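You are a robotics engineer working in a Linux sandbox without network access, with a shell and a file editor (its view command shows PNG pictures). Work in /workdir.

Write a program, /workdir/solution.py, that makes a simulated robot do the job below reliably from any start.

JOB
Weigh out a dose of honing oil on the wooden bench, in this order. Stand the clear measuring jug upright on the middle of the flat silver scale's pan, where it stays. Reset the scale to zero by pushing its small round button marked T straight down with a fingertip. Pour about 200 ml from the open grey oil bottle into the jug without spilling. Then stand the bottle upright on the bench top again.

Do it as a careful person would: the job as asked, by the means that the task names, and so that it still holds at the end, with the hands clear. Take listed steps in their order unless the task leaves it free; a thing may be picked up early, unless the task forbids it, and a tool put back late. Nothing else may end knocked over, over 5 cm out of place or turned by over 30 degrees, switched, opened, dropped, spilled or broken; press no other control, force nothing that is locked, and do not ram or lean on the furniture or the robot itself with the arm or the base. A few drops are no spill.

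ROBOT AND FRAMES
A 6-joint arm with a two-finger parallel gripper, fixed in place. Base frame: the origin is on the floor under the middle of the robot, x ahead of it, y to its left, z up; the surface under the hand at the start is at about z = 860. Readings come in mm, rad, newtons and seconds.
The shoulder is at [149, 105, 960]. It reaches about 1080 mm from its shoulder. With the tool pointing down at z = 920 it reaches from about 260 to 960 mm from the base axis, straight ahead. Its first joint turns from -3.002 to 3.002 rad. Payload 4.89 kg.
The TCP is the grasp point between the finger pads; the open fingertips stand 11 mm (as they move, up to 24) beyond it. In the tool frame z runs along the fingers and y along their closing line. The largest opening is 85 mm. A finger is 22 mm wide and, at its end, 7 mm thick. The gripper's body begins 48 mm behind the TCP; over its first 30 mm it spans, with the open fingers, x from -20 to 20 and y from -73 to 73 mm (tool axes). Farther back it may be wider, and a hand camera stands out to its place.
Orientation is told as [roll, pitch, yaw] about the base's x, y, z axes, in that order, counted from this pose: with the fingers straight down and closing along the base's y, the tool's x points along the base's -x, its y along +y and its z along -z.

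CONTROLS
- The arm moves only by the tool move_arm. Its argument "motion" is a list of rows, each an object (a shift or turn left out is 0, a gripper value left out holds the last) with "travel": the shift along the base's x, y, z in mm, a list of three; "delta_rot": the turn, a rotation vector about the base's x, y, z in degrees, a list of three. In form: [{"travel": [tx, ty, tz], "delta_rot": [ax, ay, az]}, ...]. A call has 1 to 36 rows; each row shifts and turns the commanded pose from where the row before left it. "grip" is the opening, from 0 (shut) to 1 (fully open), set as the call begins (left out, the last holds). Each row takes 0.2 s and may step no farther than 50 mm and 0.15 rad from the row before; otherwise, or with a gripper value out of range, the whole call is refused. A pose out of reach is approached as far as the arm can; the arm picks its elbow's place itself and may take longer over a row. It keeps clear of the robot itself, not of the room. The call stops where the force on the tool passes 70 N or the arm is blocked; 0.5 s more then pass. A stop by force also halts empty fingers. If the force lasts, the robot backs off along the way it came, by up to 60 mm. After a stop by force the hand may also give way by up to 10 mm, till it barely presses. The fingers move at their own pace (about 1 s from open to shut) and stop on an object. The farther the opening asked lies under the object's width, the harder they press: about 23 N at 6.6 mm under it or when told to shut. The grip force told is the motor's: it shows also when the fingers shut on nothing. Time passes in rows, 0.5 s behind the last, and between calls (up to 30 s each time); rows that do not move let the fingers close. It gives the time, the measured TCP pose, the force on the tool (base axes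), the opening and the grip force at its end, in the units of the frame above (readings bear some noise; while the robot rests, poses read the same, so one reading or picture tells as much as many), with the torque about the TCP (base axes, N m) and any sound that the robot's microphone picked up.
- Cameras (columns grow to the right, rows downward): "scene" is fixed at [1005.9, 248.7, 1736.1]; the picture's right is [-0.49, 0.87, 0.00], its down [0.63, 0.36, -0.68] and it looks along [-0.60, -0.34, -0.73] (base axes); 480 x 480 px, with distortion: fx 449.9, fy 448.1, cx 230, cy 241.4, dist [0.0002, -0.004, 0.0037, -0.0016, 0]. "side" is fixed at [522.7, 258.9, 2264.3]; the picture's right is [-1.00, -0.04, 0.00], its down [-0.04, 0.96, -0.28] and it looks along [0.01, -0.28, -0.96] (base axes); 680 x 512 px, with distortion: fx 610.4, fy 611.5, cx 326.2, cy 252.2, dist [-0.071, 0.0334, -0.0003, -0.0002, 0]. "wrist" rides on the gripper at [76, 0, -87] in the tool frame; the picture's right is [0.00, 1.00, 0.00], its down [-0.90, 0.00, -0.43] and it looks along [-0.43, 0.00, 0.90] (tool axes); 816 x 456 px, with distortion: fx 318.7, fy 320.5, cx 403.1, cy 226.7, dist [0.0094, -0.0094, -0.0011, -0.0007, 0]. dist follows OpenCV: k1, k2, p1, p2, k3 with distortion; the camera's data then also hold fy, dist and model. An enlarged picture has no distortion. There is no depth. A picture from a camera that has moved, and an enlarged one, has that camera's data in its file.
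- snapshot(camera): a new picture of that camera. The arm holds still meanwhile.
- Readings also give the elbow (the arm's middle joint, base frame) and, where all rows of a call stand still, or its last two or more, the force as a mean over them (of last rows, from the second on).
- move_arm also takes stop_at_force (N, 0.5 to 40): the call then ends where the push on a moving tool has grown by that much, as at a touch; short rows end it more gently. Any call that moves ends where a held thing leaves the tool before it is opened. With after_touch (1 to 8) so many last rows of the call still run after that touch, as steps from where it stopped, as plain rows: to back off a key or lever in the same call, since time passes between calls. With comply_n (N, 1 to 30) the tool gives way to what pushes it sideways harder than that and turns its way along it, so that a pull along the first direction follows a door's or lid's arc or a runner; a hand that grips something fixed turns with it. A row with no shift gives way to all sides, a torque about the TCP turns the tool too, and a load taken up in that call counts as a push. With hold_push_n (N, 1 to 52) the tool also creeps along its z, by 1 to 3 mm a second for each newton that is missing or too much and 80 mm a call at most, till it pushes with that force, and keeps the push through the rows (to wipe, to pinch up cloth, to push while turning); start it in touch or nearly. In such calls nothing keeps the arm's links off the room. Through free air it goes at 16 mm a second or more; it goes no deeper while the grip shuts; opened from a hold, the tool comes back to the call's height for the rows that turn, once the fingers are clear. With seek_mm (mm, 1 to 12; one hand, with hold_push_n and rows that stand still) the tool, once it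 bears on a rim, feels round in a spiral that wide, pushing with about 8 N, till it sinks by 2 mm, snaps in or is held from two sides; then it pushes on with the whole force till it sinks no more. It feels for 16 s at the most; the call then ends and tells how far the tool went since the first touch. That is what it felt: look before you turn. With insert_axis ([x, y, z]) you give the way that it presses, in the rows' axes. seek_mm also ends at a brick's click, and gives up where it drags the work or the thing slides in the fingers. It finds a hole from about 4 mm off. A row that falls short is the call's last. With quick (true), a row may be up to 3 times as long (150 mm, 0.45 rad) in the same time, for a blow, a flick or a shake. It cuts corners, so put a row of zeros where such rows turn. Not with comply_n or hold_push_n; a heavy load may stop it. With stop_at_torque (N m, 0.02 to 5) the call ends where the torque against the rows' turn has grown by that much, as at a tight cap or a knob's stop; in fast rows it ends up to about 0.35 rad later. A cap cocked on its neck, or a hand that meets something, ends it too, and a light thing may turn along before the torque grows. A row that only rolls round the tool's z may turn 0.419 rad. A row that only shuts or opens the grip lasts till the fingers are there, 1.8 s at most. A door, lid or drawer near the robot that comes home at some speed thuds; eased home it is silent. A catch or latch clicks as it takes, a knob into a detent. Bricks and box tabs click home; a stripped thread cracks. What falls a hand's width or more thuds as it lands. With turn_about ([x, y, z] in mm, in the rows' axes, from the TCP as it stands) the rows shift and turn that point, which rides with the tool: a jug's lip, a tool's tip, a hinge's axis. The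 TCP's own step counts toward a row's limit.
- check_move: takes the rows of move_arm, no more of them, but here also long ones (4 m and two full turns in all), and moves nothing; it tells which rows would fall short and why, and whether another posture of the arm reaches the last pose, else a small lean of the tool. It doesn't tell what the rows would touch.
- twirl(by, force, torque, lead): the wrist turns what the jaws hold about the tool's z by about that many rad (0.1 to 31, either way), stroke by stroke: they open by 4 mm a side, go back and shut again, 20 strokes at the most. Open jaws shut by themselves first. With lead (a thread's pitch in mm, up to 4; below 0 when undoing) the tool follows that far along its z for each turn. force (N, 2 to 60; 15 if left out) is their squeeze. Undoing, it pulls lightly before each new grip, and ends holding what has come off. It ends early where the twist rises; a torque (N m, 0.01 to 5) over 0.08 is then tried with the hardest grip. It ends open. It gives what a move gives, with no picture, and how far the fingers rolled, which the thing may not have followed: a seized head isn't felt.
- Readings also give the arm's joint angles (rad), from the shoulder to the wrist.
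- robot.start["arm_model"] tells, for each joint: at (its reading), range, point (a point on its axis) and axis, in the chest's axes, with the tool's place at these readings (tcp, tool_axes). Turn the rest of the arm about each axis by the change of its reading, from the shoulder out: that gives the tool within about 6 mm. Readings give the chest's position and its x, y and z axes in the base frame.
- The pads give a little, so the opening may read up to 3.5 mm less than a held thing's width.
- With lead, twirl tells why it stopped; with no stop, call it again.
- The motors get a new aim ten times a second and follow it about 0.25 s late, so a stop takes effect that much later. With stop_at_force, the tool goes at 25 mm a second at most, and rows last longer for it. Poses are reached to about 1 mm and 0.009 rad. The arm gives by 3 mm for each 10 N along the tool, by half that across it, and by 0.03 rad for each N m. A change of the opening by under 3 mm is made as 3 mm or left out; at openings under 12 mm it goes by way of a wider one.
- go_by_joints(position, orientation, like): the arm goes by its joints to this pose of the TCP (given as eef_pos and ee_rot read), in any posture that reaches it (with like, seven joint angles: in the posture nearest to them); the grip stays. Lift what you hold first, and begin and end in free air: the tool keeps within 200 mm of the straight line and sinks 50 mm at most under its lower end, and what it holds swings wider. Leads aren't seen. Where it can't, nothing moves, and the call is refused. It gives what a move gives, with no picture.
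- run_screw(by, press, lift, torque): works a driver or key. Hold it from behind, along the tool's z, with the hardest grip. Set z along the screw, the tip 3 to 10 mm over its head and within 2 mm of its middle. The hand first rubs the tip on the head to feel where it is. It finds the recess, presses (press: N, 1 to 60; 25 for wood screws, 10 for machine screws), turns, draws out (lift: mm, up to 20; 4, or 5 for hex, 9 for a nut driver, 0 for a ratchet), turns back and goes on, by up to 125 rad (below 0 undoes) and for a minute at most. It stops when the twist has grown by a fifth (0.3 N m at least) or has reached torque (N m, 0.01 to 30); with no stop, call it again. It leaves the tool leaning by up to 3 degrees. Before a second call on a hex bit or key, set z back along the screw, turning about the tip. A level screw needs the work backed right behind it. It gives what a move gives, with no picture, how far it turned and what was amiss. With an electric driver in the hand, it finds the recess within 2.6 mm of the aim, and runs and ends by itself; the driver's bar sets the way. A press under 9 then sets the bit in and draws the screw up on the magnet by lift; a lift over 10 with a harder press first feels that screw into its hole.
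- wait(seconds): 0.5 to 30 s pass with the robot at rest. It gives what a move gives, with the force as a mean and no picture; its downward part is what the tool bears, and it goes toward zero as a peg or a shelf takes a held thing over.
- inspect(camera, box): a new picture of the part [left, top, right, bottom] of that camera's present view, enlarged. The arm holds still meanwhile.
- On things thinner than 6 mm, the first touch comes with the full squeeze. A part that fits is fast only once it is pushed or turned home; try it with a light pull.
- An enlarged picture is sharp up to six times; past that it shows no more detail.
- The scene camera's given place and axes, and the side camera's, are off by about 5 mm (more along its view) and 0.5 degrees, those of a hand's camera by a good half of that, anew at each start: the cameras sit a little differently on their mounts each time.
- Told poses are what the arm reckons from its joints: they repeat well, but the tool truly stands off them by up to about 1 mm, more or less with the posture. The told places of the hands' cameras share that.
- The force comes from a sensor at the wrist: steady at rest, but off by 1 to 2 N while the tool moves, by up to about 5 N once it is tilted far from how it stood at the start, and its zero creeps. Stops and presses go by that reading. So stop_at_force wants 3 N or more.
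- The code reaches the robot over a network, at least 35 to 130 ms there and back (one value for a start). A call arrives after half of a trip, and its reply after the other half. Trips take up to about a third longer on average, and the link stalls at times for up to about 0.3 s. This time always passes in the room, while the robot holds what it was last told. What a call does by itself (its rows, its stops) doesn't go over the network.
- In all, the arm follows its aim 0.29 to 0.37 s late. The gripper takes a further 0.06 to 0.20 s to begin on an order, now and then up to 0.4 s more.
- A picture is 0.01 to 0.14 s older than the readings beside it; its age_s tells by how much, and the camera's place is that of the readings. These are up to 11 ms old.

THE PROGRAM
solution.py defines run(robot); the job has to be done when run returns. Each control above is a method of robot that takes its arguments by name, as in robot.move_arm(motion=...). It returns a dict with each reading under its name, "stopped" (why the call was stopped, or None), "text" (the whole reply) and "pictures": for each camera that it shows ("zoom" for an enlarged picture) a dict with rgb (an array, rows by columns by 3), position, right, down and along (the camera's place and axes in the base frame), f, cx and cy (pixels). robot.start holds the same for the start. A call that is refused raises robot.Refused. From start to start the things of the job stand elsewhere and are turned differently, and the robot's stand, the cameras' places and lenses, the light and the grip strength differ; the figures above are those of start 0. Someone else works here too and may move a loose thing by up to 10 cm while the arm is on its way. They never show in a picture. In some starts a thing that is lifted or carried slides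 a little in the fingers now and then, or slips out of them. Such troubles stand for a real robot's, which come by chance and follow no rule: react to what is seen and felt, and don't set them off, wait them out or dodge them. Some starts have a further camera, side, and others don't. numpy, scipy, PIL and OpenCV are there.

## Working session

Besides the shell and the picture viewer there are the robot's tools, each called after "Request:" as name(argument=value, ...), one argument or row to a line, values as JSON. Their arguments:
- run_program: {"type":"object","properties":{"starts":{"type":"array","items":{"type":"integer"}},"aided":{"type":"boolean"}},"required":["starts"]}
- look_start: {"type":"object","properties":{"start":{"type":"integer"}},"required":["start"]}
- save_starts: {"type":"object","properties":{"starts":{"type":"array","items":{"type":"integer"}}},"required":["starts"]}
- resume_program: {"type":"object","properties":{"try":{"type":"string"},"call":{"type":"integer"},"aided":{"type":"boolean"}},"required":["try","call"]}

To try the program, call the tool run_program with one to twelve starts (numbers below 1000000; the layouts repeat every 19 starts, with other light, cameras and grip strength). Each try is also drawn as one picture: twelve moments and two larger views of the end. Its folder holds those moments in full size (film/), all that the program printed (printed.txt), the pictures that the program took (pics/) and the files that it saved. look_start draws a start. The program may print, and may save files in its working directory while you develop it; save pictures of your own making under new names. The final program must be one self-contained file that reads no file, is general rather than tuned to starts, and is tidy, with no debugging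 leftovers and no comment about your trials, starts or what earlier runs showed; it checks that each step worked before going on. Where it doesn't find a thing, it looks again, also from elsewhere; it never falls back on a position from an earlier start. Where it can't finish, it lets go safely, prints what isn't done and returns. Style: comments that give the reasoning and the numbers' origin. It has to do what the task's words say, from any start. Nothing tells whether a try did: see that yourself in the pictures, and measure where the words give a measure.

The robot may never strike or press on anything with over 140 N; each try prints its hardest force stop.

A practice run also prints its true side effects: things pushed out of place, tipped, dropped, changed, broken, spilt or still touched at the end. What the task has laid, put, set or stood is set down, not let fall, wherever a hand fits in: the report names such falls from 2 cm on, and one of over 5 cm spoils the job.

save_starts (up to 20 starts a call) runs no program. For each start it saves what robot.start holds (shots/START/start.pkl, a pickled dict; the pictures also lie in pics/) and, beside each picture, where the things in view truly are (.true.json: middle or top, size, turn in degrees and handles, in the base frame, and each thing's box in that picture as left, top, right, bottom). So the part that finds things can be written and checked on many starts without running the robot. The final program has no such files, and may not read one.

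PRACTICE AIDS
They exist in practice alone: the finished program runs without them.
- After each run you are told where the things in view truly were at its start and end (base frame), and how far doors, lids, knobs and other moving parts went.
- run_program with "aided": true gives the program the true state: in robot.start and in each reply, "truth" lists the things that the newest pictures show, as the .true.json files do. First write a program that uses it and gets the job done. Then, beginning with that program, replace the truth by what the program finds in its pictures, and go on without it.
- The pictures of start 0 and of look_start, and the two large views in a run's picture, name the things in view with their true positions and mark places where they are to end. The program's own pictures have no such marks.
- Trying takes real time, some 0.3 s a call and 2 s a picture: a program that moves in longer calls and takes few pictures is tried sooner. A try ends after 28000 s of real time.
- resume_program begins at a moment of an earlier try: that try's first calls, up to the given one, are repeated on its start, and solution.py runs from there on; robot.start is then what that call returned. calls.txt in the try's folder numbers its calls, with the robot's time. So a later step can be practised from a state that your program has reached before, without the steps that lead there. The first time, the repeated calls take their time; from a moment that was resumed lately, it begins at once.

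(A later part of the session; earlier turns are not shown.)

```bash
cd /workdir && ls && cat build.py && cat solution.py && wc -l src/*
```

```text
__pycache__
build.py
collect.py
collect2.py
data.py
dev.py
devlib.py
digits.py
disp.py
inc.sh
kin.py
lay.py
m1.py
mont.py
pics
replay.py
runs
s2.py
s3.py
search1.py
shots
sol.py
solution.py
src
src_v1
start0
summ.py
t1.py
t10.py
t11.py
t12.py
t13.py
t14.py
t15.py
t16.py
t17.py
t18.py
t19.py
t2.py
t20.py
t21.py
t22.py
t23.py
t24.py
t25.py
t26.py
t27.py
t3.py
t4.py
t5.py
t6.py
t7.py
t8.py
t9.py
v
vis.py
import glob,sys
s=''.join(open(f).read() for f in sorted(glob.glob('/workdir/src/*.py'))).rstrip()+'\n'
open('/workdir/sol.py','w').write(s)
if 'final' in sys.argv: open('/workdir/solution.py','w').write(s)
import sys; sys.path.insert(0,'/workdir')
import dev
def run(robot): dev.run(robot)
  140 src/a_head.py
  310 src/b_see.py
   56 src/c_read.py
  182 src/d_arm.py
  151 src/e_plan.py
  157 src/f_sight.py
  329 src/g_job.py
 1325 total
```

```bash
cd /workdir && cat src/a_head.py src/b_see.py
```

```text
"""Weigh out 200 ml of honing oil: jug onto the scale, tare, pour, bottle back on the bench.

Lengths are in mm and angles in degrees, in the robot's base frame, unless a name says otherwise.
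The pose of a thing that stands upright is (x, y, heading).
"""
import collections
import contextlib
import functools
import itertools

import cv2
import numpy as np
from scipy.ndimage import median_filter
from scipy.spatial.distance import cdist
from scipy.spatial.transform import Rotation

# ------------------------------------------------------------------------------------------------
# The things. Their sizes are measured from pictures; their places are found anew in every run.
# ------------------------------------------------------------------------------------------------
BENCH = 860.0                  # height of the bench top

# Jug: origin on its axis, heading along the handle, the spout opposite.
JUG_HEIGHT = 145.0
JUG_RIM, JUG_FOOT, JUG_FLOOR, JUG_SPOUT, JUG_HANDLE = 58.0, 50.0, 47.5, 69.5, 102.0   # radii

# Scale: origin in the middle of the pan, heading away from the reader of the display.
PAN = BENCH + 18.0
PLATE_BACK, PLATE_FRONT, PLATE_SIDE, PLATE_CORNER = 91.0, -125.0, 84.0, 20.0
BUTTON, BUTTON_RADIUS = np.array([-104.0, -55.0, 3.0]), 9.0
DISPLAY, DISPLAY_HALF = np.array([-103.5, 0.0, 0.0]), (12.0, 30.0)

# Bottle: origin in the middle of its foot, heading along the wide side. Each line of the profile
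# is a height, the half width, the half thickness and the exponent of that superellipse.
BOTTLE_PROFILE = np.array([[0, 56, 27, 4], [5, 58, 29, 4], [145, 58, 29, 4], [152, 56, 28, 4],
                           [160, 50, 26, 3.7], [170, 40, 23.5, 3.3], [180, 29, 21, 2.8],
                           [190, 19.5, 18, 2.3], [197, 17, 17, 2], [223, 17, 17, 2]])
MOUTH_RADIUS = 17.0
MOUTH_SEEN = 210.0             # height of the dark opening as the camera sees it
LIP = 223.0                    # height of the edge that the oil runs over

UP = np.array([0.0, 0.0, 1.0])


class Failed(Exception):
    """The job can't be carried on."""


# ------------------------------------------------------------------------------------------------
# Geometry
# ------------------------------------------------------------------------------------------------
def turn(axis, degrees):
    return Rotation.from_rotvec(np.radians(degrees) * np.asarray(axis, float)).as_matrix()


def turn_y(degrees):
    return turn([0, 1, 0], degrees)


def turn_z(degrees):
    return turn(UP, degrees)


def toward(degrees):
    """The level unit vector(s) of that heading."""
    a = np.radians(degrees)
    return np.stack([np.cos(a), np.sin(a), np.zeros_like(a)], -1)


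def bearing(vector):
    return np.degrees(np.arctan2(vector[1], vector[0]))


def wrap(degrees, period=360.0):
    return (degrees + period / 2) % period - period / 2


def at(pose, z):
    return np.array([pose[0], pose[1], z])


def apart(a, b):
    """Level distance of two poses or points."""
    return float(np.hypot(a[0] - b[0], a[1] - b[1]))


def placed(points, poses, z):
    """Points of a thing's own frame in the base frame, for one pose or an array of poses."""
    points, poses = np.asarray(points, float), np.asarray(poses, float)
    poses = poses.reshape(poses.shape[:-1] + (1,) * (points.ndim - 1) + (3,))
    origin = poses * [1, 1, 0] + z * UP
    return (origin + points[..., :1] * toward(poses[..., 2])
            + points[..., 1:2] * toward(poses[..., 2] + 90) + points[..., 2:] * UP)


def circle(radius, z=0.0, count=36):
    return radius * toward(np.arange(count) * 360.0 / count) + z * UP


def superellipse(a, b, power, z, count=48):
    ray = circle(1.0, 0.0, count)
    reach = (abs(ray[:, 0] / a) ** power + abs(ray[:, 1] / b) ** power) ** (-1 / power)
    return ray * reach[:, None] + z * UP


def bottle_ring(z, count=48):
    a, b, power = (np.interp(z, BOTTLE_PROFILE[:, 0], BOTTLE_PROFILE[:, k]) for k in (1, 2, 3))
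    return superellipse(a, b, power, z, count)


def evenly(loop, count):
    """Evenly spaced points on a closed line."""
    loop = np.vstack([loop, loop[:1]])
    length = np.r_[0, np.cumsum(np.linalg.norm(np.diff(loop, axis=0), axis=1))]
    marks = np.linspace(0, length[-1], count, endpoint=False)
    return np.stack([np.interp(marks, length, loop[:, k]) for k in range(3)], -1)


def rounded_box(x0, x1, y0, y1, corner, count=80):
    """Points, counterclockwise, on a level rectangle with rounded corners."""
    hubs = np.array([(x1 - corner, y1 - corner, 0), (x0 + corner, y1 - corner, 0),
                     (x0 + corner, y0 + corner, 0), (x1 - corner, y0 + corner, 0)])
    return evenly(np.vstack([hub + corner * toward(90 * k + np.linspace(0, 90, 8))
                             for k, hub in enumerate(hubs)]), count)


def outward(loop):
    """Unit normals of a level, counterclockwise loop of points."""
    normal = np.cross(np.roll(loop, -1, 0) - np.roll(loop, 1, 0), UP)
    return normal / np.linalg.norm(normal, axis=1, keepdims=True)


# The spout is a bulge of the rim, about 15 degrees wide to either side.
RIM_LINE = np.array([(JUG_RIM + (JUG_SPOUT - JUG_RIM) * np.exp(-((a - 180) / 15) ** 2)) * toward(a)
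                     for a in np.arange(0.0, 360.0, 4.0)]) + JUG_HEIGHT * UP
PLATE_LINE = rounded_box(PLATE_FRONT, PLATE_BACK, -PLATE_SIDE, PLATE_SIDE, PLATE_CORNER)
DISPLAY_LINE = DISPLAY + rounded_box(-DISPLAY_HALF[0], DISPLAY_HALF[0],
                                     -DISPLAY_HALF[1], DISPLAY_HALF[1], 1.0, 32)
BOTTLE_SKIN = np.vstack([bottle_ring(z) for z in np.linspace(0, LIP, 45)])


# ------------------------------------------------------------------------------------------------
# Seeing
# ------------------------------------------------------------------------------------------------
LIGHT, WARM, GREEN = range(3)
# Colours are taken as logarithms, so that a difference is a ratio, whatever the brightness.
# WARM (red against blue) sets wood apart from all grey things, and stains don't change it.
CHANNELS = np.array([[1 / 3, 1 / 3, 1 / 3], [1, 0, -1], [-0.5, 1, -0.5]], np.float32)


class Camera:
    """A camera's lens, from the data of a picture, and its frame (right, down, along, place)."""

    def __init__(self, picture, pose):
        self.picture = picture
        self.eye, self.axes = pose[:3, 3], pose[:3, :3].T

    def pixel(self, points):
        local = (np.asarray(points, float) - self.eye) @ self.axes.T
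        depth = np.maximum(local[..., 2], 1e-3)
        x, y = np.clip(local[..., 0] / depth, -2, 2), np.clip(local[..., 1] / depth, -2, 2)
        k1, k2, p1, p2, k3 = self.picture.get('dist', np.zeros(5))
        r2 = x * x + y * y
        k = 1 + r2 * (k1 + r2 * (k2 + r2 * k3))
        x, y = (x * k + 2 * p1 * x * y + p2 * (r2 + 2 * x * x),
                y * k + 2 * p2 * x * y + p1 * (r2 + 2 * y * y))
        f = self.picture['f']
        return np.stack([self.picture['cx'] + f * x,
                         self.picture['cy'] + self.picture.get('fy', f) * y], -1)


def camera_frame(picture):
    axes = np.array([picture['right'], picture['down'], picture['along']], float).T
    return frame(axes, picture['position'])


class View(Camera):
    """A picture with its camera, whose told place is put right by `correction`."""

    def __init__(self, picture, correction=0.0):
        super().__init__(picture, shifted(camera_frame(picture), correction))
        rgb = cv2.GaussianBlur(np.float32(picture['rgb']), (0, 0), 0.8)
        self.colours = np.log(rgb + 4) @ CHANNELS.T      # the 4 keeps the grain of black small

    def sample(self, points):
        """The colours that show at these points of the room; NaN outside the picture."""
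        pixels = np.float32(self.pixel(points))
        table = pixels.reshape(-1, pixels.shape[-2], 2)
        seen = cv2.remap(self.colours, table, None, cv2.INTER_LINEAR, borderValue=(np.nan,) * 3)
        return seen.reshape(pixels.shape[:-1] + (3,))


class Chart:
    """A level grid over the bench, onto which pictures are flattened."""
    STEP = 2.0

    def __init__(self, x0, x1, y0, y1):
        self.corner = np.array([x0, y0])
        x, y = np.meshgrid(np.arange(x0, x1, self.STEP), np.arange(y0, y1, self.STEP))
        self.points = np.stack([x, y, np.zeros_like(x)], -1)

    @classmethod
    def around(cls, pose, reach):
        return cls(pose[0] - reach, pose[0] + reach, pose[1] - reach, pose[1] + reach)

    def flatten(self, view, z):
        return view.sample(self.points + z * UP)

    def mean_at(self, image, offsets):
        """For every cell, the mean of the image at these offsets from it."""
        cells = np.rint(np.reshape(offsets, (-1, 3))[:, :2] / self.STEP).astype(int)
        half = abs(cells).max()
        kernel = np.zeros((2 * half + 1,) * 2, np.float32)
        np.add.at(kernel, (half + cells[:, 1], half + cells[:, 0]), 1 / len(cells))
        return cv2.filter2D(np.float32(image), -1, kernel, borderType=cv2.BORDER_CONSTANT)

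    def read(self, image, points):
        cells = np.rint((np.asarray(points)[..., :2] - self.corner) / self.STEP).astype(int)
        return image[np.clip(cells[..., 1], 0, image.shape[0] - 1),
                     np.clip(cells[..., 0], 0, image.shape[1] - 1)]

    def peaks(self, votes, count, spacing=40.0):
        """The places of the highest votes, best first."""
        votes, found = votes.copy(), []
        for _ in range(count):
            spot = self.points[np.unravel_index(votes.argmax(), votes.shape)]
            found.append(spot)
            votes[np.linalg.norm(self.points - spot, axis=-1) < spacing] = -np.inf
        return found


def wood_colour(views):
    """The bench fills most of a survey picture, so it is the median of all brownish pixels."""
    colours = np.vstack([view.colours[::4, ::4].reshape(-1, 3) for view in views])
    brown = (colours[:, WARM] > 0.22) & (colours[:, WARM] < 0.9) & (abs(colours[:, GREEN]) < 0.25)
    if brown.mean() < 0.05:
        raise Failed('the wooden bench is not in view')
    return np.median(colours[brown], axis=0)


def warmth(colours, wood):
    """1 on bare wood, 0.6 to 0.9 on wood behind the clear jug, under 0.5 on grey things."""
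    return np.nan_to_num(colours[..., WARM] / wood[WARM])


def is_wood(colours, wood):
    """Wood, bare or behind the jug. Red things are too warm, the bottle's brown label too dark."""
    warm = warmth(colours, wood)
    mask = ((warm > 0.58) & (warm < 1.5) & (abs(colours[..., GREEN] - wood[GREEN]) < 0.1)
            & (colours[..., LIGHT] > wood[LIGHT] - 0.55))
    return cv2.morphologyEx(np.uint8(mask), cv2.MORPH_OPEN, np.ones((3, 3), np.uint8)) > 0


def saturate(size, typical):
    """Evidence from 0 to 1, so that no single glint can outvote a whole outline."""
    size = np.nan_to_num(size)
    return size / (size + typical)


def colour_step(view, line, normals, poses, z, gap):
    """The change of colour across a line of a thing whose foot is at z, for each of its poses."""
    return (view.sample(placed(line + gap * normals, poses, z))
            - view.sample(placed(line - gap * normals, poses, z)))


def edge_evidence(view, line, normals, poses, z, gap, typical=0.3):
    """How well steps in colour follow the line. Steps in hue count more: shade has none."""
    step = colour_step(view, line, normals, poses, z, gap)
    return saturate(np.linalg.norm(step * [1, 2, 4], axis=-1), typical).mean(-1)


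def refine(evidence, pose, stages):
    """Grid search round a pose. A stage is (shift, turn, gap); the evidence takes the gap, which
    is the width over which it feels for an edge."""
    for shift, swing, gap in stages:
        ticks = np.linspace(-1, 1, 7)
        grid = np.array(list(itertools.product(ticks, repeat=3)))
        poses = pose + np.unique(grid * [shift, shift, swing], axis=0)
        pose = poses[evidence(poses, gap).argmax()]
    return pose


def rated(evidence, pose):
    """The pose, and by how much it fits better than its neighbours: clutter fits anywhere."""
    neighbours = pose + np.vstack([circle(10.0, count=8), circle(16.0, count=8)])
    return pose, float(evidence(pose, 1.5) - np.median(evidence(neighbours, 1.5)))


def scale_candidates(views, chart, wood):
    """The scale is the grey patch of its size that has wood all round it."""
    bare = np.any([is_wood(chart.flatten(view, PAN), wood) for view in views], axis=0)
    inside = np.vstack([PLATE_LINE - d * outward(PLATE_LINE) for d in (6, 12, 18)])
    outside = np.vstack([PLATE_LINE + d * outward(PLATE_LINE) for d in (8, 12, 16)])
    middle = np.array([(PLATE_BACK + PLATE_FRONT) / 2, 0, 0])
    headings = np.arange(-90.0, 90.0, 5.0)
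    votes = np.array([chart.mean_at(bare, (outside - middle) @ turn_z(h).T)
                      - chart.mean_at(bare, (inside - middle) @ turn_z(h).T) for h in headings])
    found = []
    for spot in chart.peaks(votes.max(0), 2, spacing=100.0):
        heading = chart.read(headings[votes.argmax(0)], spot)
        found += [spot - middle[0] * toward(h) + h * UP for h in (heading, heading + 180)]
    return found


def panel_evidence(view, poses, gap):
    """The dark button and the greenish display, each against the silver right round it."""
    button = BUTTON + circle(BUTTON_RADIUS, count=16)
    dark = colour_step(view, button, outward(button), poses, PAN, gap)[..., LIGHT]
    green = -colour_step(view, DISPLAY_LINE, outward(DISPLAY_LINE), poses, PAN, gap)[..., GREEN]
    return (saturate(np.maximum(dark, 0), 0.3).mean(-1)
            + saturate(np.maximum(green, 0), 0.03).mean(-1)) / 2


def fit_scale(view, pose):
    def evidence(poses, gap):
        plate = edge_evidence(view, PLATE_LINE, outward(PLATE_LINE), poses, PAN, gap)
        return (plate + panel_evidence(view, poses, gap)) / 2
    stages = ((12.0, 6.0, 5.0), (6.0, 3.0, 3.0), (2.4, 1.2, 2.0), (0.9, 0.6, 1.5))
    return rated(evidence, refine(evidence, pose, stages))


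def jug_candidates(views, chart, wood):
    """Over wood the jug's rim is a thin greyish ring, and its floor a greyish disc."""
    votes = 0
    for view in views:
        warm = np.clip(warmth(chart.flatten(view, BENCH + JUG_HEIGHT), wood), 0.45, 1.1)
        thin = cv2.morphologyEx(np.float32(warm), cv2.MORPH_BLACKHAT, np.ones((5, 5), np.uint8))
        rim = chart.mean_at(np.minimum(thin / 0.15, 1), circle(JUG_RIM, count=180))
        warm = warmth(chart.flatten(view, BENCH), wood)
        floor = chart.mean_at((warm > 0.45) & (warm < 0.9), [circle(r) for r in (15, 25, 35, 42)])
        votes = votes + rim * (0.3 + floor)
    return chart.peaks(votes, 3)


def line_evidence(view, line, poses, z, gap):
    """Like edge_evidence, for a thin line: it differs from both of its sides in the same sense."""
    inner, middle, outer = (view.sample(placed(line + d * outward(line), poses, z))
                            for d in (-1.5 * gap, 0, 1.5 * gap))
    a, b = middle - inner, middle - outer
    ridge = np.where(a * b > 0, np.minimum(abs(a), abs(b)), 0)
    return saturate(np.linalg.norm(ridge * [1, 2, 0], axis=-1), 0.08).mean(-1)


def fit_jug(view, spot, z):
    """From above: the two circles give the place, spout and handle the heading. z is the foot."""
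    floor = circle(JUG_FLOOR, 4.0)
    sides = np.array([[x, y, JUG_HEIGHT - 7] for y in (-10, 10) for x in range(62, 88, 4)], float)
    faint_edge = functools.partial(edge_evidence, view, typical=0.12)     # the jug is clear

    def round_parts(poses, gap, rim=circle(JUG_RIM, JUG_HEIGHT, 90)):
        # Over wood the rim shows as a grey line, over the silver pan as the edge of a shade.
        return (0.35 * line_evidence(view, rim, poses, z, gap)
                + 0.25 * faint_edge(rim, outward(rim), poses, z, gap)
                + 0.3 * faint_edge(floor, outward(floor), poses, z, 1.5 * gap))

    def whole(poses, gap):
        handle = faint_edge(sides, np.sign(sides) * [0, 1, 0], poses, z, 1.5 * gap)
        return round_parts(poses, gap, RIM_LINE) + 0.15 * handle

    pose = refine(round_parts, at(spot, 0.0), ((12.0, 0.0, 3.0), (4.5, 0.0, 2.0), (1.5, 0.0, 1.5)))
    poses = np.array([at(pose, heading) for heading in np.arange(0.0, 360.0, 3.0)])
    return rated(whole, refine(whole, poses[whole(poses, 2.0).argmax()], [(1.5, 3.0, 1.5)]))


def bottle_candidates(views, chart, wood):
    """A place where no view sees wood through an upright column, with a grey top and with bare
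    bench round it; all the more so if the dark disc of the mouth shows."""
    core = [circle(r, count=12) for r in (8, 16, 24)]
    solid, grey, mouth = 1.0, [], 0.0
    for view in views:
        layers = [chart.flatten(view, BENCH + z) for z in (20, 60, 100, 140, 170)]
        solid = solid * chart.mean_at(~np.any([is_wood(c, wood) for c in layers], axis=0), core)
        top = layers[-1]
        grey.append(chart.mean_at((abs(warmth(top, wood)) < 0.5) & (abs(top[..., GREEN]) < 0.08)
                                  & (top[..., LIGHT] > wood[LIGHT] - 0.8), core))
        light = chart.flatten(view, BENCH + MOUTH_SEEN)[..., LIGHT] - wood[LIGHT]
        light = np.clip(np.nan_to_num(light, nan=-2), -1.2, -0.5)
        sides = [chart.mean_at(light, [r * toward(a + np.arange(0, 45, 9)) for r in (20, 23)])
                 for a in range(0, 360, 45)]
        inside = chart.mean_at(light, [circle(r) for r in (3, 7, 10, 13)])
        mouth = mouth + np.maximum(np.sort(sides, axis=0)[1:5].mean(0) - inside, 0) ** 2
    bare = np.any([is_wood(chart.flatten(view, BENCH), wood) for view in views], axis=0)
    clear = chart.mean_at(bare, [circle(r) for r in (70, 80)])
    return (chart.peaks(solid ** 2 * np.max(grey, axis=0) * clear ** 2 * (0.1 + mouth), 2)
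            + chart.peaks(solid * clear * mouth, 2))


def bottle_outline(view, pose):
    """The line on the bottle's body, in its own frame, that this view sees as its outline."""
    body = BOTTLE_SKIN[BOTTLE_SKIN[:, 2] < 190]      # the body is convex up to the neck
    hull = cv2.convexHull(np.float32(view.pixel(placed(body, pose, BENCH))), returnPoints=False)
    line = evenly(body[hull.ravel()], 72)
    eye = (view.eye - at(pose, BENCH)) @ turn_z(pose[2])
    normals = np.cross(np.roll(line, -1, 0) - np.roll(line, 1, 0), line - eye)
    return line, normals / np.linalg.norm(normals, axis=1, keepdims=True)


def mouth_evidence(view, poses, gap):
    mouth = circle(MOUTH_RADIUS, MOUTH_SEEN)
    return edge_evidence(view, mouth, outward(mouth), poses, BENCH, gap)


def fit_mouth(view, spot):
    evidence = functools.partial(mouth_evidence, view)
    return rated(evidence, refine(evidence, spot, ((12.0, 0.0, 4.0), (3.0, 0.0, 2.0))))


def fit_bottle(view, spot):
    """The mouth gives the place, the outline of the body the heading."""
    def evidence_near(pose):
        line, normals = bottle_outline(view, pose)
        return lambda poses, gap: (mouth_evidence(view, poses, gap)
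                                   + edge_evidence(view, line, normals, poses, BENCH, gap)) / 2

    mouth, _ = fit_mouth(view, spot)
    poses = [at(mouth, heading) for heading in np.arange(0.0, 180.0, 5.0)]
    pose = max(poses, key=lambda p: evidence_near(p)(p, 4.0))
    for stage in ((4.5, 6.0, 3.0), (1.8, 2.4, 2.0), (0.9, 1.2, 1.5)):
        pose = refine(evidence_near(pose), pose, [stage])
    return rated(evidence_near(pose), pose)


# The shoulder of the bottle held for pouring, as the hand camera sees it from some 60 mm: pairs of
# a place down the picture and the half width there.
HELD_SHOULDER = np.array([[-36, 23.6], [-31, 23.4], [-22, 22.7], [-14, 22.0], [-11, 22.3],
                          [-5, 23.9], [4, 25.8], [9, 26.5], [14, 26.6], [19, 25.9]])


def fit_held(view, usual=None):
    """Where the held bottle's shoulder is, along the camera's axes. It is taken to be in its
    usual place unless another fits clearly better: against grey, its edges can be faint."""
    down = np.linspace(*HELD_SHOULDER[[0, -1], 0], 24)
    half = np.interp(down, *HELD_SHOULDER.T)
    line = np.vstack([np.stack([side * half, down, np.full(24, 60.0)], -1) for side in (-1, 1)])

    def evidence(shifts, gap):
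        left, right = (view.sample(view.eye + (line + shifts[:, None] + [d, 0, 0]) @ view.axes)
                       for d in (-gap, gap))
        return saturate(np.linalg.norm((left - right) * [1, 2, 4], axis=-1), 0.1).mean(-1)

    # The fingers keep it from moving sideways.
    sideways = np.arange(-8.0, 8.1, 0.5) if usual is None else usual[0] + np.array([-0.5, 0, 0.5])
    reach = 12 if usual is None else 24
    shifts = np.array(list(itertools.product(sideways, range(-reach, reach + 1, 2),
                                             range(-reach, reach + 1))), float)
    scores = evidence(shifts, 0.6)
    if usual is not None:
        scores += 0.08 * (np.linalg.norm(shifts - usual, axis=1) < 4)
    return shifts[scores.argmax()]
```

```bash
cd /workdir && cat src/c_read.py src/d_arm.py src/e_plan.py
```

```text
# ------------------------------------------------------------------------------------------------
# Reading the scale
# ------------------------------------------------------------------------------------------------
# The display's type, traced from an enlarged picture: 0 to 9 and g, each 8 cells wide.
TYPE = """
..+##+....+##....+###+...+###+......##+..#####+...+##+..+######..++##+...++##+..........
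.##++#+..+###....##++##.+##++##....+##+..##++++..+#++#+.+######..##++##..##++#+.........
+#+..##.++.##...+#+..##.+++..##...+#+#+.+#+......#+..++......#+.+#+..##.+#+..##..++++++.
+#+..+#....##........##......##...#++#+.+#++++..+#+.+.......+#...##..##.+#+..+#++##++##+
+#+..+#+...##.......##+....##+...+#.+#+.+#####+.+#####+....+#+...+####+.+#+..##++#+..##+
+#+..+#+...##......##+.....+##+.+#+.+#+..++..##++##..##....##....##++#+..######+##...+#+
+#+..+#....##.....##+........##+##+++##+.....+#++#+..+#+..+#+...+#+..+#+..++.+#+##...+#+
.#+..##....##....##+....+#+..+#++######++++..+#++#+..+#+..+#+...+#+..+#+.+...##.+#+..##+
.##++#+..++##++.+##++++.+##++##.....+#+.+##++##..##++##...##....+##++##..##++#+.+##++##+
..+##+..+######++######..+####+.....+#+..+###+....+##+....##.....+####+..+###+...+##++#+
.................................................................................+...+#+
................................................................................+##++##.
.................................................................................++##+..
"""
GLYPHS = np.hsplit(np.float32([['.+#'.index(cell) for cell in row] for row in TYPE.split()]), 11)
# The text is centred. By its number of digits: a digit's width. Three are set narrower, to fit.
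DIGIT_WIDTHS = {1: 12.0, 2: 12.0, 3: 11.1}
UNIT_WIDTH = 1.6               # of the space and the g together, in digits
PIXEL = 0.4                    # mm, in the flattened picture of the display
PLAY = 9.0                     # the text is sought this far round its expected place


def read_display(view, scale):
    """The grams that the display shows, or None if they can't be made out."""
    down, right = np.mgrid[-12 - PLAY:12 + PLAY:PIXEL, -30 - PLAY:30 + PLAY:PIXEL]
    points = placed(DISPLAY - np.stack([down, right, 0 * down], -1), scale, PAN)
    light = np.exp(view.sample(points)[..., LIGHT])
    # Ink is what is darker than its surroundings; this undoes shade and sheen.
    paper = cv2.morphologyEx(np.nan_to_num(light), cv2.MORPH_CLOSE, np.ones((15, 15), np.uint8))
    ink = cv2.GaussianBlur(np.float32(np.nan_to_num(1 - light / (paper + 1e-3))), (0, 0), 1.0)
    span = int(2 * PLAY / PIXEL)
    readings = []
    for count, width in DIGIT_WIDTHS.items():
        size = round(width / PIXEL), round(width / PIXEL * 13 / 8)
        # How like each glyph each place is, from -1 to 1.
        likeness = np.array([cv2.matchTemplate(ink, cv2.resize(glyph, size), cv2.TM_CCOEFF_NORMED)
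                             for glyph in GLYPHS])
        top = (likeness.shape[1] - span) // 2
        starts = np.r_[np.arange(count), count + 0.55] - (count + UNIT_WIDTH) / 2
        lefts = np.rint((30 + starts * width) / PIXEL).astype(int)
        *digits, unit = (likeness[:, top:top + span, left:left + span] for left in lefts)
        best = np.array([slot[:10].max(0) for slot in digits] + [unit[10]])
        # A glyph that is there scores about 0.9, a blank under 0.5: each true one adds to the sum.
        total = (best - 0.6).sum(0)
        row, column = np.unravel_index(total.argmax(), total.shape)
        grams = int(''.join(str(slot[:10, row, column].argmax()) for slot in digits))
        readings.append((total.max(), best[:, row, column].min(), grams))
    _, worst, grams = max(readings)
    return grams if worst > 0.7 else None


# ------------------------------------------------------------------------------------------------
# The arm: a model of it to check paths with, and the calls that move it
# ------------------------------------------------------------------------------------------------
DOWNWARD = np.diag([-1.0, 1.0, -1.0])     # the tool's axes at zero roll, pitch and yaw
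HAND_CAMERA = np.array([76.0, 0.0, -87.0])
CAMERA_PITCH = 25.5            # the hand camera looks toward the fingers by this much
SHUT_TIPS = 23.4               # shut fingertips stand this far beyond the TCP
CRUISE = BENCH + 290.0         # with the TCP this high, the hand clears even the bottle
CLUTTER = 70.0                 # height taken for unknown things round the scale: trays and the like

# Link lengths, from robot.start['arm_model'].
SHOULDER = np.array([60.0, 0.0, 960.0])
UPPER_ARM, FOREARM, WRIST_OFFSET, WRIST_LINK, HAND_LENGTH = 425.0, 392.2, 134.2, 100.0, 242.0
# Elbow, middle and last wrist joint in rad: short of their stops, of a straight elbow or wrist,
# and of the folds at 2.76 where the arm meets itself.
JOINT_LOW, JOINT_HIGH = np.array([0.3, 0.35, -2.95]), np.array([2.66, 2.56, 2.95])
# Balls (x, y, z, radius in the tool's frame) that cover the finger links, body and camera.
HAND_BALLS = np.array([[0, y, z, 22] for y in (-52, 52) for z in (-10, -40, -65)]
                      + [[0, 0, -z, 46] for z in (110, 150, 195, 242, 265)]
                      + [[80, 0, -100, 26]], float)


def frame(rotation, position):
    result = np.eye(4)
    result[:3, :3], result[:3, 3] = rotation, position
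    return result


def shifted(pose, shift):
    return frame(pose[:3, :3], pose[:3, 3] + shift)


def standing(pose, z):
    return frame(turn_z(pose[2]), at(pose, z))


def pose_of(thing):
    return at(thing[:, 3], bearing(thing[:, 0]))


def overhead(tool):
    """The same frame, raised to cruising height if it is lower."""
    return shifted(tool, max(0.0, CRUISE - tool[2, 3]) * UP)


def change(a, b):
    """The shift and the rotation vector (degrees) that lead from one frame to another."""
    swing = Rotation.from_matrix(b[:3, :3] @ a[:3, :3].T).as_rotvec(degrees=True)
    return b[:3, 3] - a[:3, 3], swing


def nearest(way, tool):
    """The number of the way's frame that the tool is at, a degree counting as a mm."""
    return int(np.argmin([sum(map(np.linalg.norm, change(tool, other))) for other in way]))


def subdivided(path, step, swing):
    """The same path in straight steps of at most that many mm and degrees."""
    fine = [path[0]]
    for a, b in zip(path, path[1:]):
        shift, axis = change(a, b)
        count = int(np.ceil(max(np.linalg.norm(shift) / step, np.linalg.norm(axis) / swing, 1e-6)))
        fine += [frame(turn(axis, k / count) @ a[:3, :3], a[:3, 3] + shift * k / count)
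                 for k in range(1, count + 1)]
    return fine


def posture(tool):
    """Inverse kinematics, elbow up: the three joints that can run out of room and balls that
    cover hand, wrist and forearm. None if the pose is out of reach."""
    fingers = tool[:3, 2]
    centre = tool[:3, 3] - HAND_LENGTH * fingers - SHOULDER
    if np.hypot(*centre[:2]) < WRIST_OFFSET + 10:
        return None
    heading = bearing(centre) - np.degrees(np.arcsin(WRIST_OFFSET / np.hypot(*centre[:2])))
    out, side = toward(heading), toward(heading + 90)
    link = np.cross(side, fingers)
    link /= max(np.linalg.norm(link), 1e-9)
    wrist = centre + WRIST_LINK * link
    a, b = wrist @ out, wrist[2]
    cosine = (a * a + b * b - UPPER_ARM ** 2 - FOREARM ** 2) / (2 * UPPER_ARM * FOREARM)
    if abs(cosine) > 1:
        return None
    bend = np.arccos(cosine)
    lean = np.arctan2(a, b) - np.arctan2(FOREARM * np.sin(bend), UPPER_ARM + FOREARM * cosine)
    roll = np.arctan2(np.cross(link, tool[:3, 0]) @ fingers, link @ tool[:3, 0])
    elbow = UPPER_ARM * (np.sin(lean) * out + np.cos(lean) * UP)
    cuff = wrist - WRIST_OFFSET * side
    links = ([wrist + d * link for d in (-50, 0, 20)] + [wrist - d * side for d in (60, 140)]
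             + [cuff + share * (elbow - cuff) for share in (0.2, 0.4, 0.6, 0.8)])
    centres = np.vstack([HAND_BALLS[:, :3] @ tool[:3, :3].T + tool[:3, 3], links + SHOULDER])
    radii = np.r_[HAND_BALLS[:, 3], np.full(len(links), 52.0)]
    return np.array([bend, np.arccos(side @ fingers), roll]), centres, radii


def feasible(path, obstacles=None, margin=12.0, slack=0.0):
    """Whether the arm can follow the path, keeping `margin` from the obstacles' points and its
    wrist above the clutter, with `slack` rad to spare in its joints."""
    before = None
    for tool in subdivided(path, 35.0, 10.0):
        found = posture(tool)
        if found is None:
            return False
        joints, centres, radii = found
        if (joints < JOINT_LOW + slack).any() or (joints > JOINT_HIGH - slack).any():
            return False
        if before is not None and abs(joints[2] - before[2]) > 1.0:     # across the roll's stop
            return False
        if (centres[:, 2] - radii)[radii > 30].min() < BENCH + CLUTTER:
            return False
        if obstacles is not None and (cdist(centres, obstacles).min(1) - radii).min() < margin:
            return False
        before = joints
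    return True


def viewpoints(target, distance, yaws):
    """Tool frames from which the hand camera sees the target, the steepest views first. The
    fingers hide the picture's lower third, so the target is put 12 degrees above its middle."""
    for slant, yaw in itertools.product((4, 12, 20, 28, 36, -8), yaws):
        axes = turn_z(yaw) @ turn_y(CAMERA_PITCH - 12 - slant) @ DOWNWARD
        sight = np.sin(np.radians(slant)) * toward(yaw) - np.cos(np.radians(slant)) * UP
        tool = frame(axes, target - distance * sight - axes @ HAND_CAMERA)
        if tool[2, 3] >= CRUISE and feasible([tool], slack=0.1):
            yield tool


class Arm:
    def __init__(self, robot):
        self.robot = robot
        self.reading = robot.start

    @property
    def tool(self):
        axes = Rotation.from_euler('xyz', self.reading['ee_rot']).as_matrix() @ DOWNWARD
        return frame(axes, self.reading['eef_pos'])

    @property
    def gap(self):
        return self.reading['finger_gap']

    @property
    def upward_force(self):
        return self.reading['wrist_force'][2]

    def follow(self, path, step=45.0, swing=8.0, **options):
        """Goes from here through the frames, `step` mm and `swing` degrees a row at most.
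        True if it got there, False if it fell short or a force or a lost load stopped it."""
        fine = subdivided([self.tool] + list(path), step, swing)
        rows = [dict(travel=shift.tolist(), delta_rot=axis.tolist())
                for shift, axis in map(change, fine, fine[1:])]
        for first in range(0, len(rows), 36):
            last = min(first + 36, len(rows))
            self.reading = self.robot.move_arm(motion=rows[first:last], **options)
            if self.reading['stopped'] or np.linalg.norm(change(self.tool, fine[last])[0]) > 12:
                return False
        return True

    def shift(self, shift, **options):
        return self.follow([shifted(self.tool, shift)], **options)

    def grip(self, opening):
        self.reading = self.robot.move_arm(motion=[{}], grip=opening)

    def travel(self, target, **options):
        """Up to cruising height, across, and down to the target. Where the direct way would run
        a joint into its stop, the hand passes through its plain downward attitude."""
        first, last = overhead(self.tool), overhead(target)
        middle = (first[:3, 3] + last[:3, 3]) / 2
        hub = np.array([520.0, middle[1], CRUISE + 50])
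        detours = [[]] + [[frame(turn_z(yaw) @ DOWNWARD, spot)]
                          for spot in (middle, hub) for yaw in (0, -60, 60, -120)]
        detours += [[frame(turn_z(a) @ DOWNWARD, hub), frame(turn_z(b) @ DOWNWARD, hub)]
                    for a, b in ((60, -100), (-100, 60))]
        for detour in detours:
            if feasible([first, *detour, last], slack=-0.03):
                if not self.follow([first, *detour, last, target], **options):
                    raise Failed('the hand was stopped on its way')
                return
        raise Failed('there is no way for the arm to a pose that it needs')


# ------------------------------------------------------------------------------------------------
# Planning: grasps, routes for carried things, and the pour
# ------------------------------------------------------------------------------------------------
# Things are carried low, so that one that slips from the fingers lands on its foot.
CARRY = 24.0
# Outlines from above; z is how far that part's underside lies above the foot.
JUG_PRINT = np.vstack([circle(JUG_RIM, count=24), circle(30.0, count=8),
                       [[x, y, 29.0] for x in (75, JUG_HANDLE) for y in (-10, 10)]])
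BOTTLE_PRINT = evenly(bottle_ring(100.0), 28) * [1, 1, 0]
JUG_SKIN = np.vstack([RIM_LINE[::2]] + [circle(JUG_FOOT + z / 18, z, 18) for z in (30, 60, 90, 120)]
                     + [[[x, 0, z] for x in (80, JUG_HANDLE) for z in (40, 90, 135)]])

# The neck is taken from above, across the bottle's thin side, at its very top.
NECK_GRASPS = [frame(turn_z(yaw) @ DOWNWARD, (LIP - 7) * UP) for yaw in (0, 180)]
# To pour, the body is taken from its narrow side, the fingers sloping down by 20 degrees so that
# the wrist clears the bench. With the camera on top, it sees the bottle's mouth and the display.
SIDE_GRASP = frame(turn_y(-70) @ turn_z(180) @ DOWNWARD, [-16.0, 0.0, 102.0])

# The bottle tips toward a corner, this far from its heading: only so does the camera see the
# display past it.
CORNER = -43.0
POUR_DIRECTIONS = (-15, -22, -8, -30)  # from the scale's heading; the best view of it comes first
FIRST_TILT, LAST_TILT = 55.0, 96.0     # at 55 degrees, only a bottle over 93 % full would run
CLEAR_TILT = 62.0              # below this the bottle may hide a part of the display
LIP_BEFORE_AXIS = 15.0         # the oil falls almost straight down, a little forward
RIM_CLEARANCE = 20.0           # covers the errors of sight and a small slide in the fingers


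def rim_grasp(around, yaw):
    """The tool in the jug's frame, pinching the wall `around` degrees from the handle, as deep as
    the palm allows. It leans with the wall, which widens by 8.5 mm over the jug's height."""
    axes = turn(toward(around + 90), 3.35) @ turn_z(around + yaw) @ DOWNWARD
    return frame(axes, (JUG_RIM - 2.2) * toward(around) + (JUG_HEIGHT - 32) * UP)


def backed_off(tool, distance):
    return shifted(tool, -distance * tool[:3, 2])


class Ground:
    """What lies on the bench, as distances to each kind of thing, for planning routes."""

    def __init__(self, chart, free, scale, bottle, tall):
        """`free` is where wood was seen. `tall` is the outline of what can't be passed over."""
        self.chart = chart
        plate = self.distance(self.filled(placed(PLATE_LINE, scale, 0)))
        own = self.distance(self.filled(placed(BOTTLE_PRINT, bottle, 0)))
        # The bench's front edge is where the wood begins; the median skips brown things below it.
        front = median_filter(np.where(free.any(1), free.argmax(1), free.shape[1]), 201)
        beyond = np.arange(free.shape[1]) < front[:, None]
        unknown = ~free & ~beyond & (plate > 10) & (own > 10)
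        # Stains and scratches are specks; things are not.
        unknown = cv2.morphologyEx(np.uint8(unknown), cv2.MORPH_OPEN, np.ones((6, 6), np.uint8))
        self.edge = self.distance(beyond)
        self.layers = [(plate, PAN - BENCH), (self.distance(unknown), CLUTTER),
                       (self.distance(self.filled(tall)) - 15, np.inf)]
        self.clearance = np.min([self.edge] + [distance for distance, _ in self.layers], axis=0)

    def filled(self, outline):
        cells = np.int32(np.rint((outline[:, :2] - self.chart.corner) / Chart.STEP))
        mask = np.zeros(self.chart.points.shape[:2], np.uint8)
        return cv2.fillConvexPoly(mask, cv2.convexHull(cells), 1)

    @staticmethod
    def distance(mask):
        cells = cv2.distanceTransform(np.uint8(mask == 0), cv2.DIST_L2, 5)
        return np.minimum(cells, 1000) * Chart.STEP

    def room(self, outline, poses):
        """How far a thing that stands at these poses is from all else, and from the edge."""
        return self.chart.read(self.clearance, placed(outline, poses, 0)).min(-1)

    def routes(self, outline, start, goal, lift):
        """Ways to carry a thing, as (cost, its frames), cheapest first: straight or by one corner,
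        turning early, late or all along. It rides `lift` above whatever lies under it."""
        line = (goal - start) * [1, 1, 0]
        across = toward(bearing(line) + 90)
        corners = [start + line / 2] + [start + share * line + offset * across
                                        for share in (0.1, 0.5, 0.9)
                                        for offset in (-200, -130, -80, -40, 40, 80, 130, 200)]
        shares = np.linspace(0, 1, 25)
        found = []
        for corner, turning in itertools.product(corners, ((0, 1), (0, 0.4), (0.3, 0.7), (0.6, 1))):
            marks = np.array([0, apart(start, corner), apart(start, corner) + apart(corner, goal)])
            x, y = (np.interp(shares * marks[2], marks, [start[k], corner[k], goal[k]])
                    for k in (0, 1))
            poses = np.stack([x, y, np.interp(shares, turning, (start[2], goal[2]))], -1)
            steps = np.r_[0, np.linalg.norm(np.diff(poses, axis=0), axis=1)]    # a degree as a mm
            way = np.cumsum(steps)
            points = placed(outline, poses, 0)
            # The thing fits where it stands, so the margin begins at nothing there.
            margin = np.minimum(10.0, 0.3 * way)[:, None]
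            under = np.max([np.where(self.chart.read(distance, points) < margin,
                                     height - outline[:, 2], 0)
                            for distance, height in self.layers], axis=(0, 2))
            if np.isfinite(under).all():
                overhang = (self.chart.read(self.edge, points) < 5).mean(-1)
                ramps = under - 0.6 * np.maximum(abs(way - way[:, None]) - steps.max(), 0)
                heights = BENCH + lift + ramps.max(1)
                cost = steps @ (1 + under / 8 + 12 * overhang) + 3 * under.max()
                found.append((cost, poses, heights))
        # Neighbours in this order are much alike, so every third of the best will do.
        for cost, poses, heights in sorted(found, key=lambda route: route[0])[:12:3]:
            yield cost, [standing(pose, z) for pose, z in zip(poses, heights)]


class Pour:
    """The bottle's frames as it tips toward `direction`, its lip over the jug."""

    def __init__(self, jug, direction):
        self.jug, self.direction = jug, direction
        self.lip = MOUTH_RADIUS * toward(CORNER) + LIP * UP
        self.tilts = np.linspace(FIRST_TILT, LAST_TILT, 9)
        self.heights = [self.least_height(tilt) for tilt in self.tilts]

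    def attitude(self, tilt, direction):
        return turn_z(direction) @ turn_y(tilt) @ turn_z(-CORNER)

    def lip_over_jug(self, tilt, height):
        axes = self.attitude(tilt, self.direction)
        lip = at(self.jug, PAN + JUG_HEIGHT + height) - LIP_BEFORE_AXIS * toward(self.direction)
        return frame(axes, lip - axes @ self.lip)

    def least_height(self, tilt):
        """How high over the rim the lip has to be for the bottle's shoulder to clear the jug."""
        bottle = self.lip_over_jug(tilt, 0.0)
        skin = BOTTLE_SKIN @ bottle[:3, :3].T + bottle[:3, 3]
        level = cdist(skin[:, :2], placed(RIM_LINE, self.jug, 0)[:, :2]).min(1)
        near = level < RIM_CLEARANCE
        needed = np.sqrt(RIM_CLEARANCE ** 2 - level[near] ** 2) + PAN + JUG_HEIGHT - skin[near, 2]
        return max(needed.max(), 30.0)

    def at_tilt(self, tilt):
        return self.lip_over_jug(tilt, np.interp(tilt, self.tilts, self.heights))

    def tool(self, tilt):
        return self.at_tilt(tilt) @ SIDE_GRASP

    def foot(self, heading):
        """The upright pose from which it rises: right under where its foot will be."""
        return self.at_tilt(FIRST_TILT)[:3, 3] * [1, 1, 0] + heading * UP

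    def rise(self, tool):
        """The tool's frames from where it holds the bottle upright there, up to the first tilt."""
        upright, end = tool @ np.linalg.inv(SIDE_GRASP), self.at_tilt(FIRST_TILT)[:3, 3]
        swing = wrap(bearing(upright[:3, 0]) + CORNER - self.direction)
        return [frame(self.attitude(share * FIRST_TILT, self.direction + (1 - share) * swing),
                      upright[:3, 3] + share * (end - upright[:3, 3])) @ SIDE_GRASP
                for share in np.linspace(0, 1, 12)]
```

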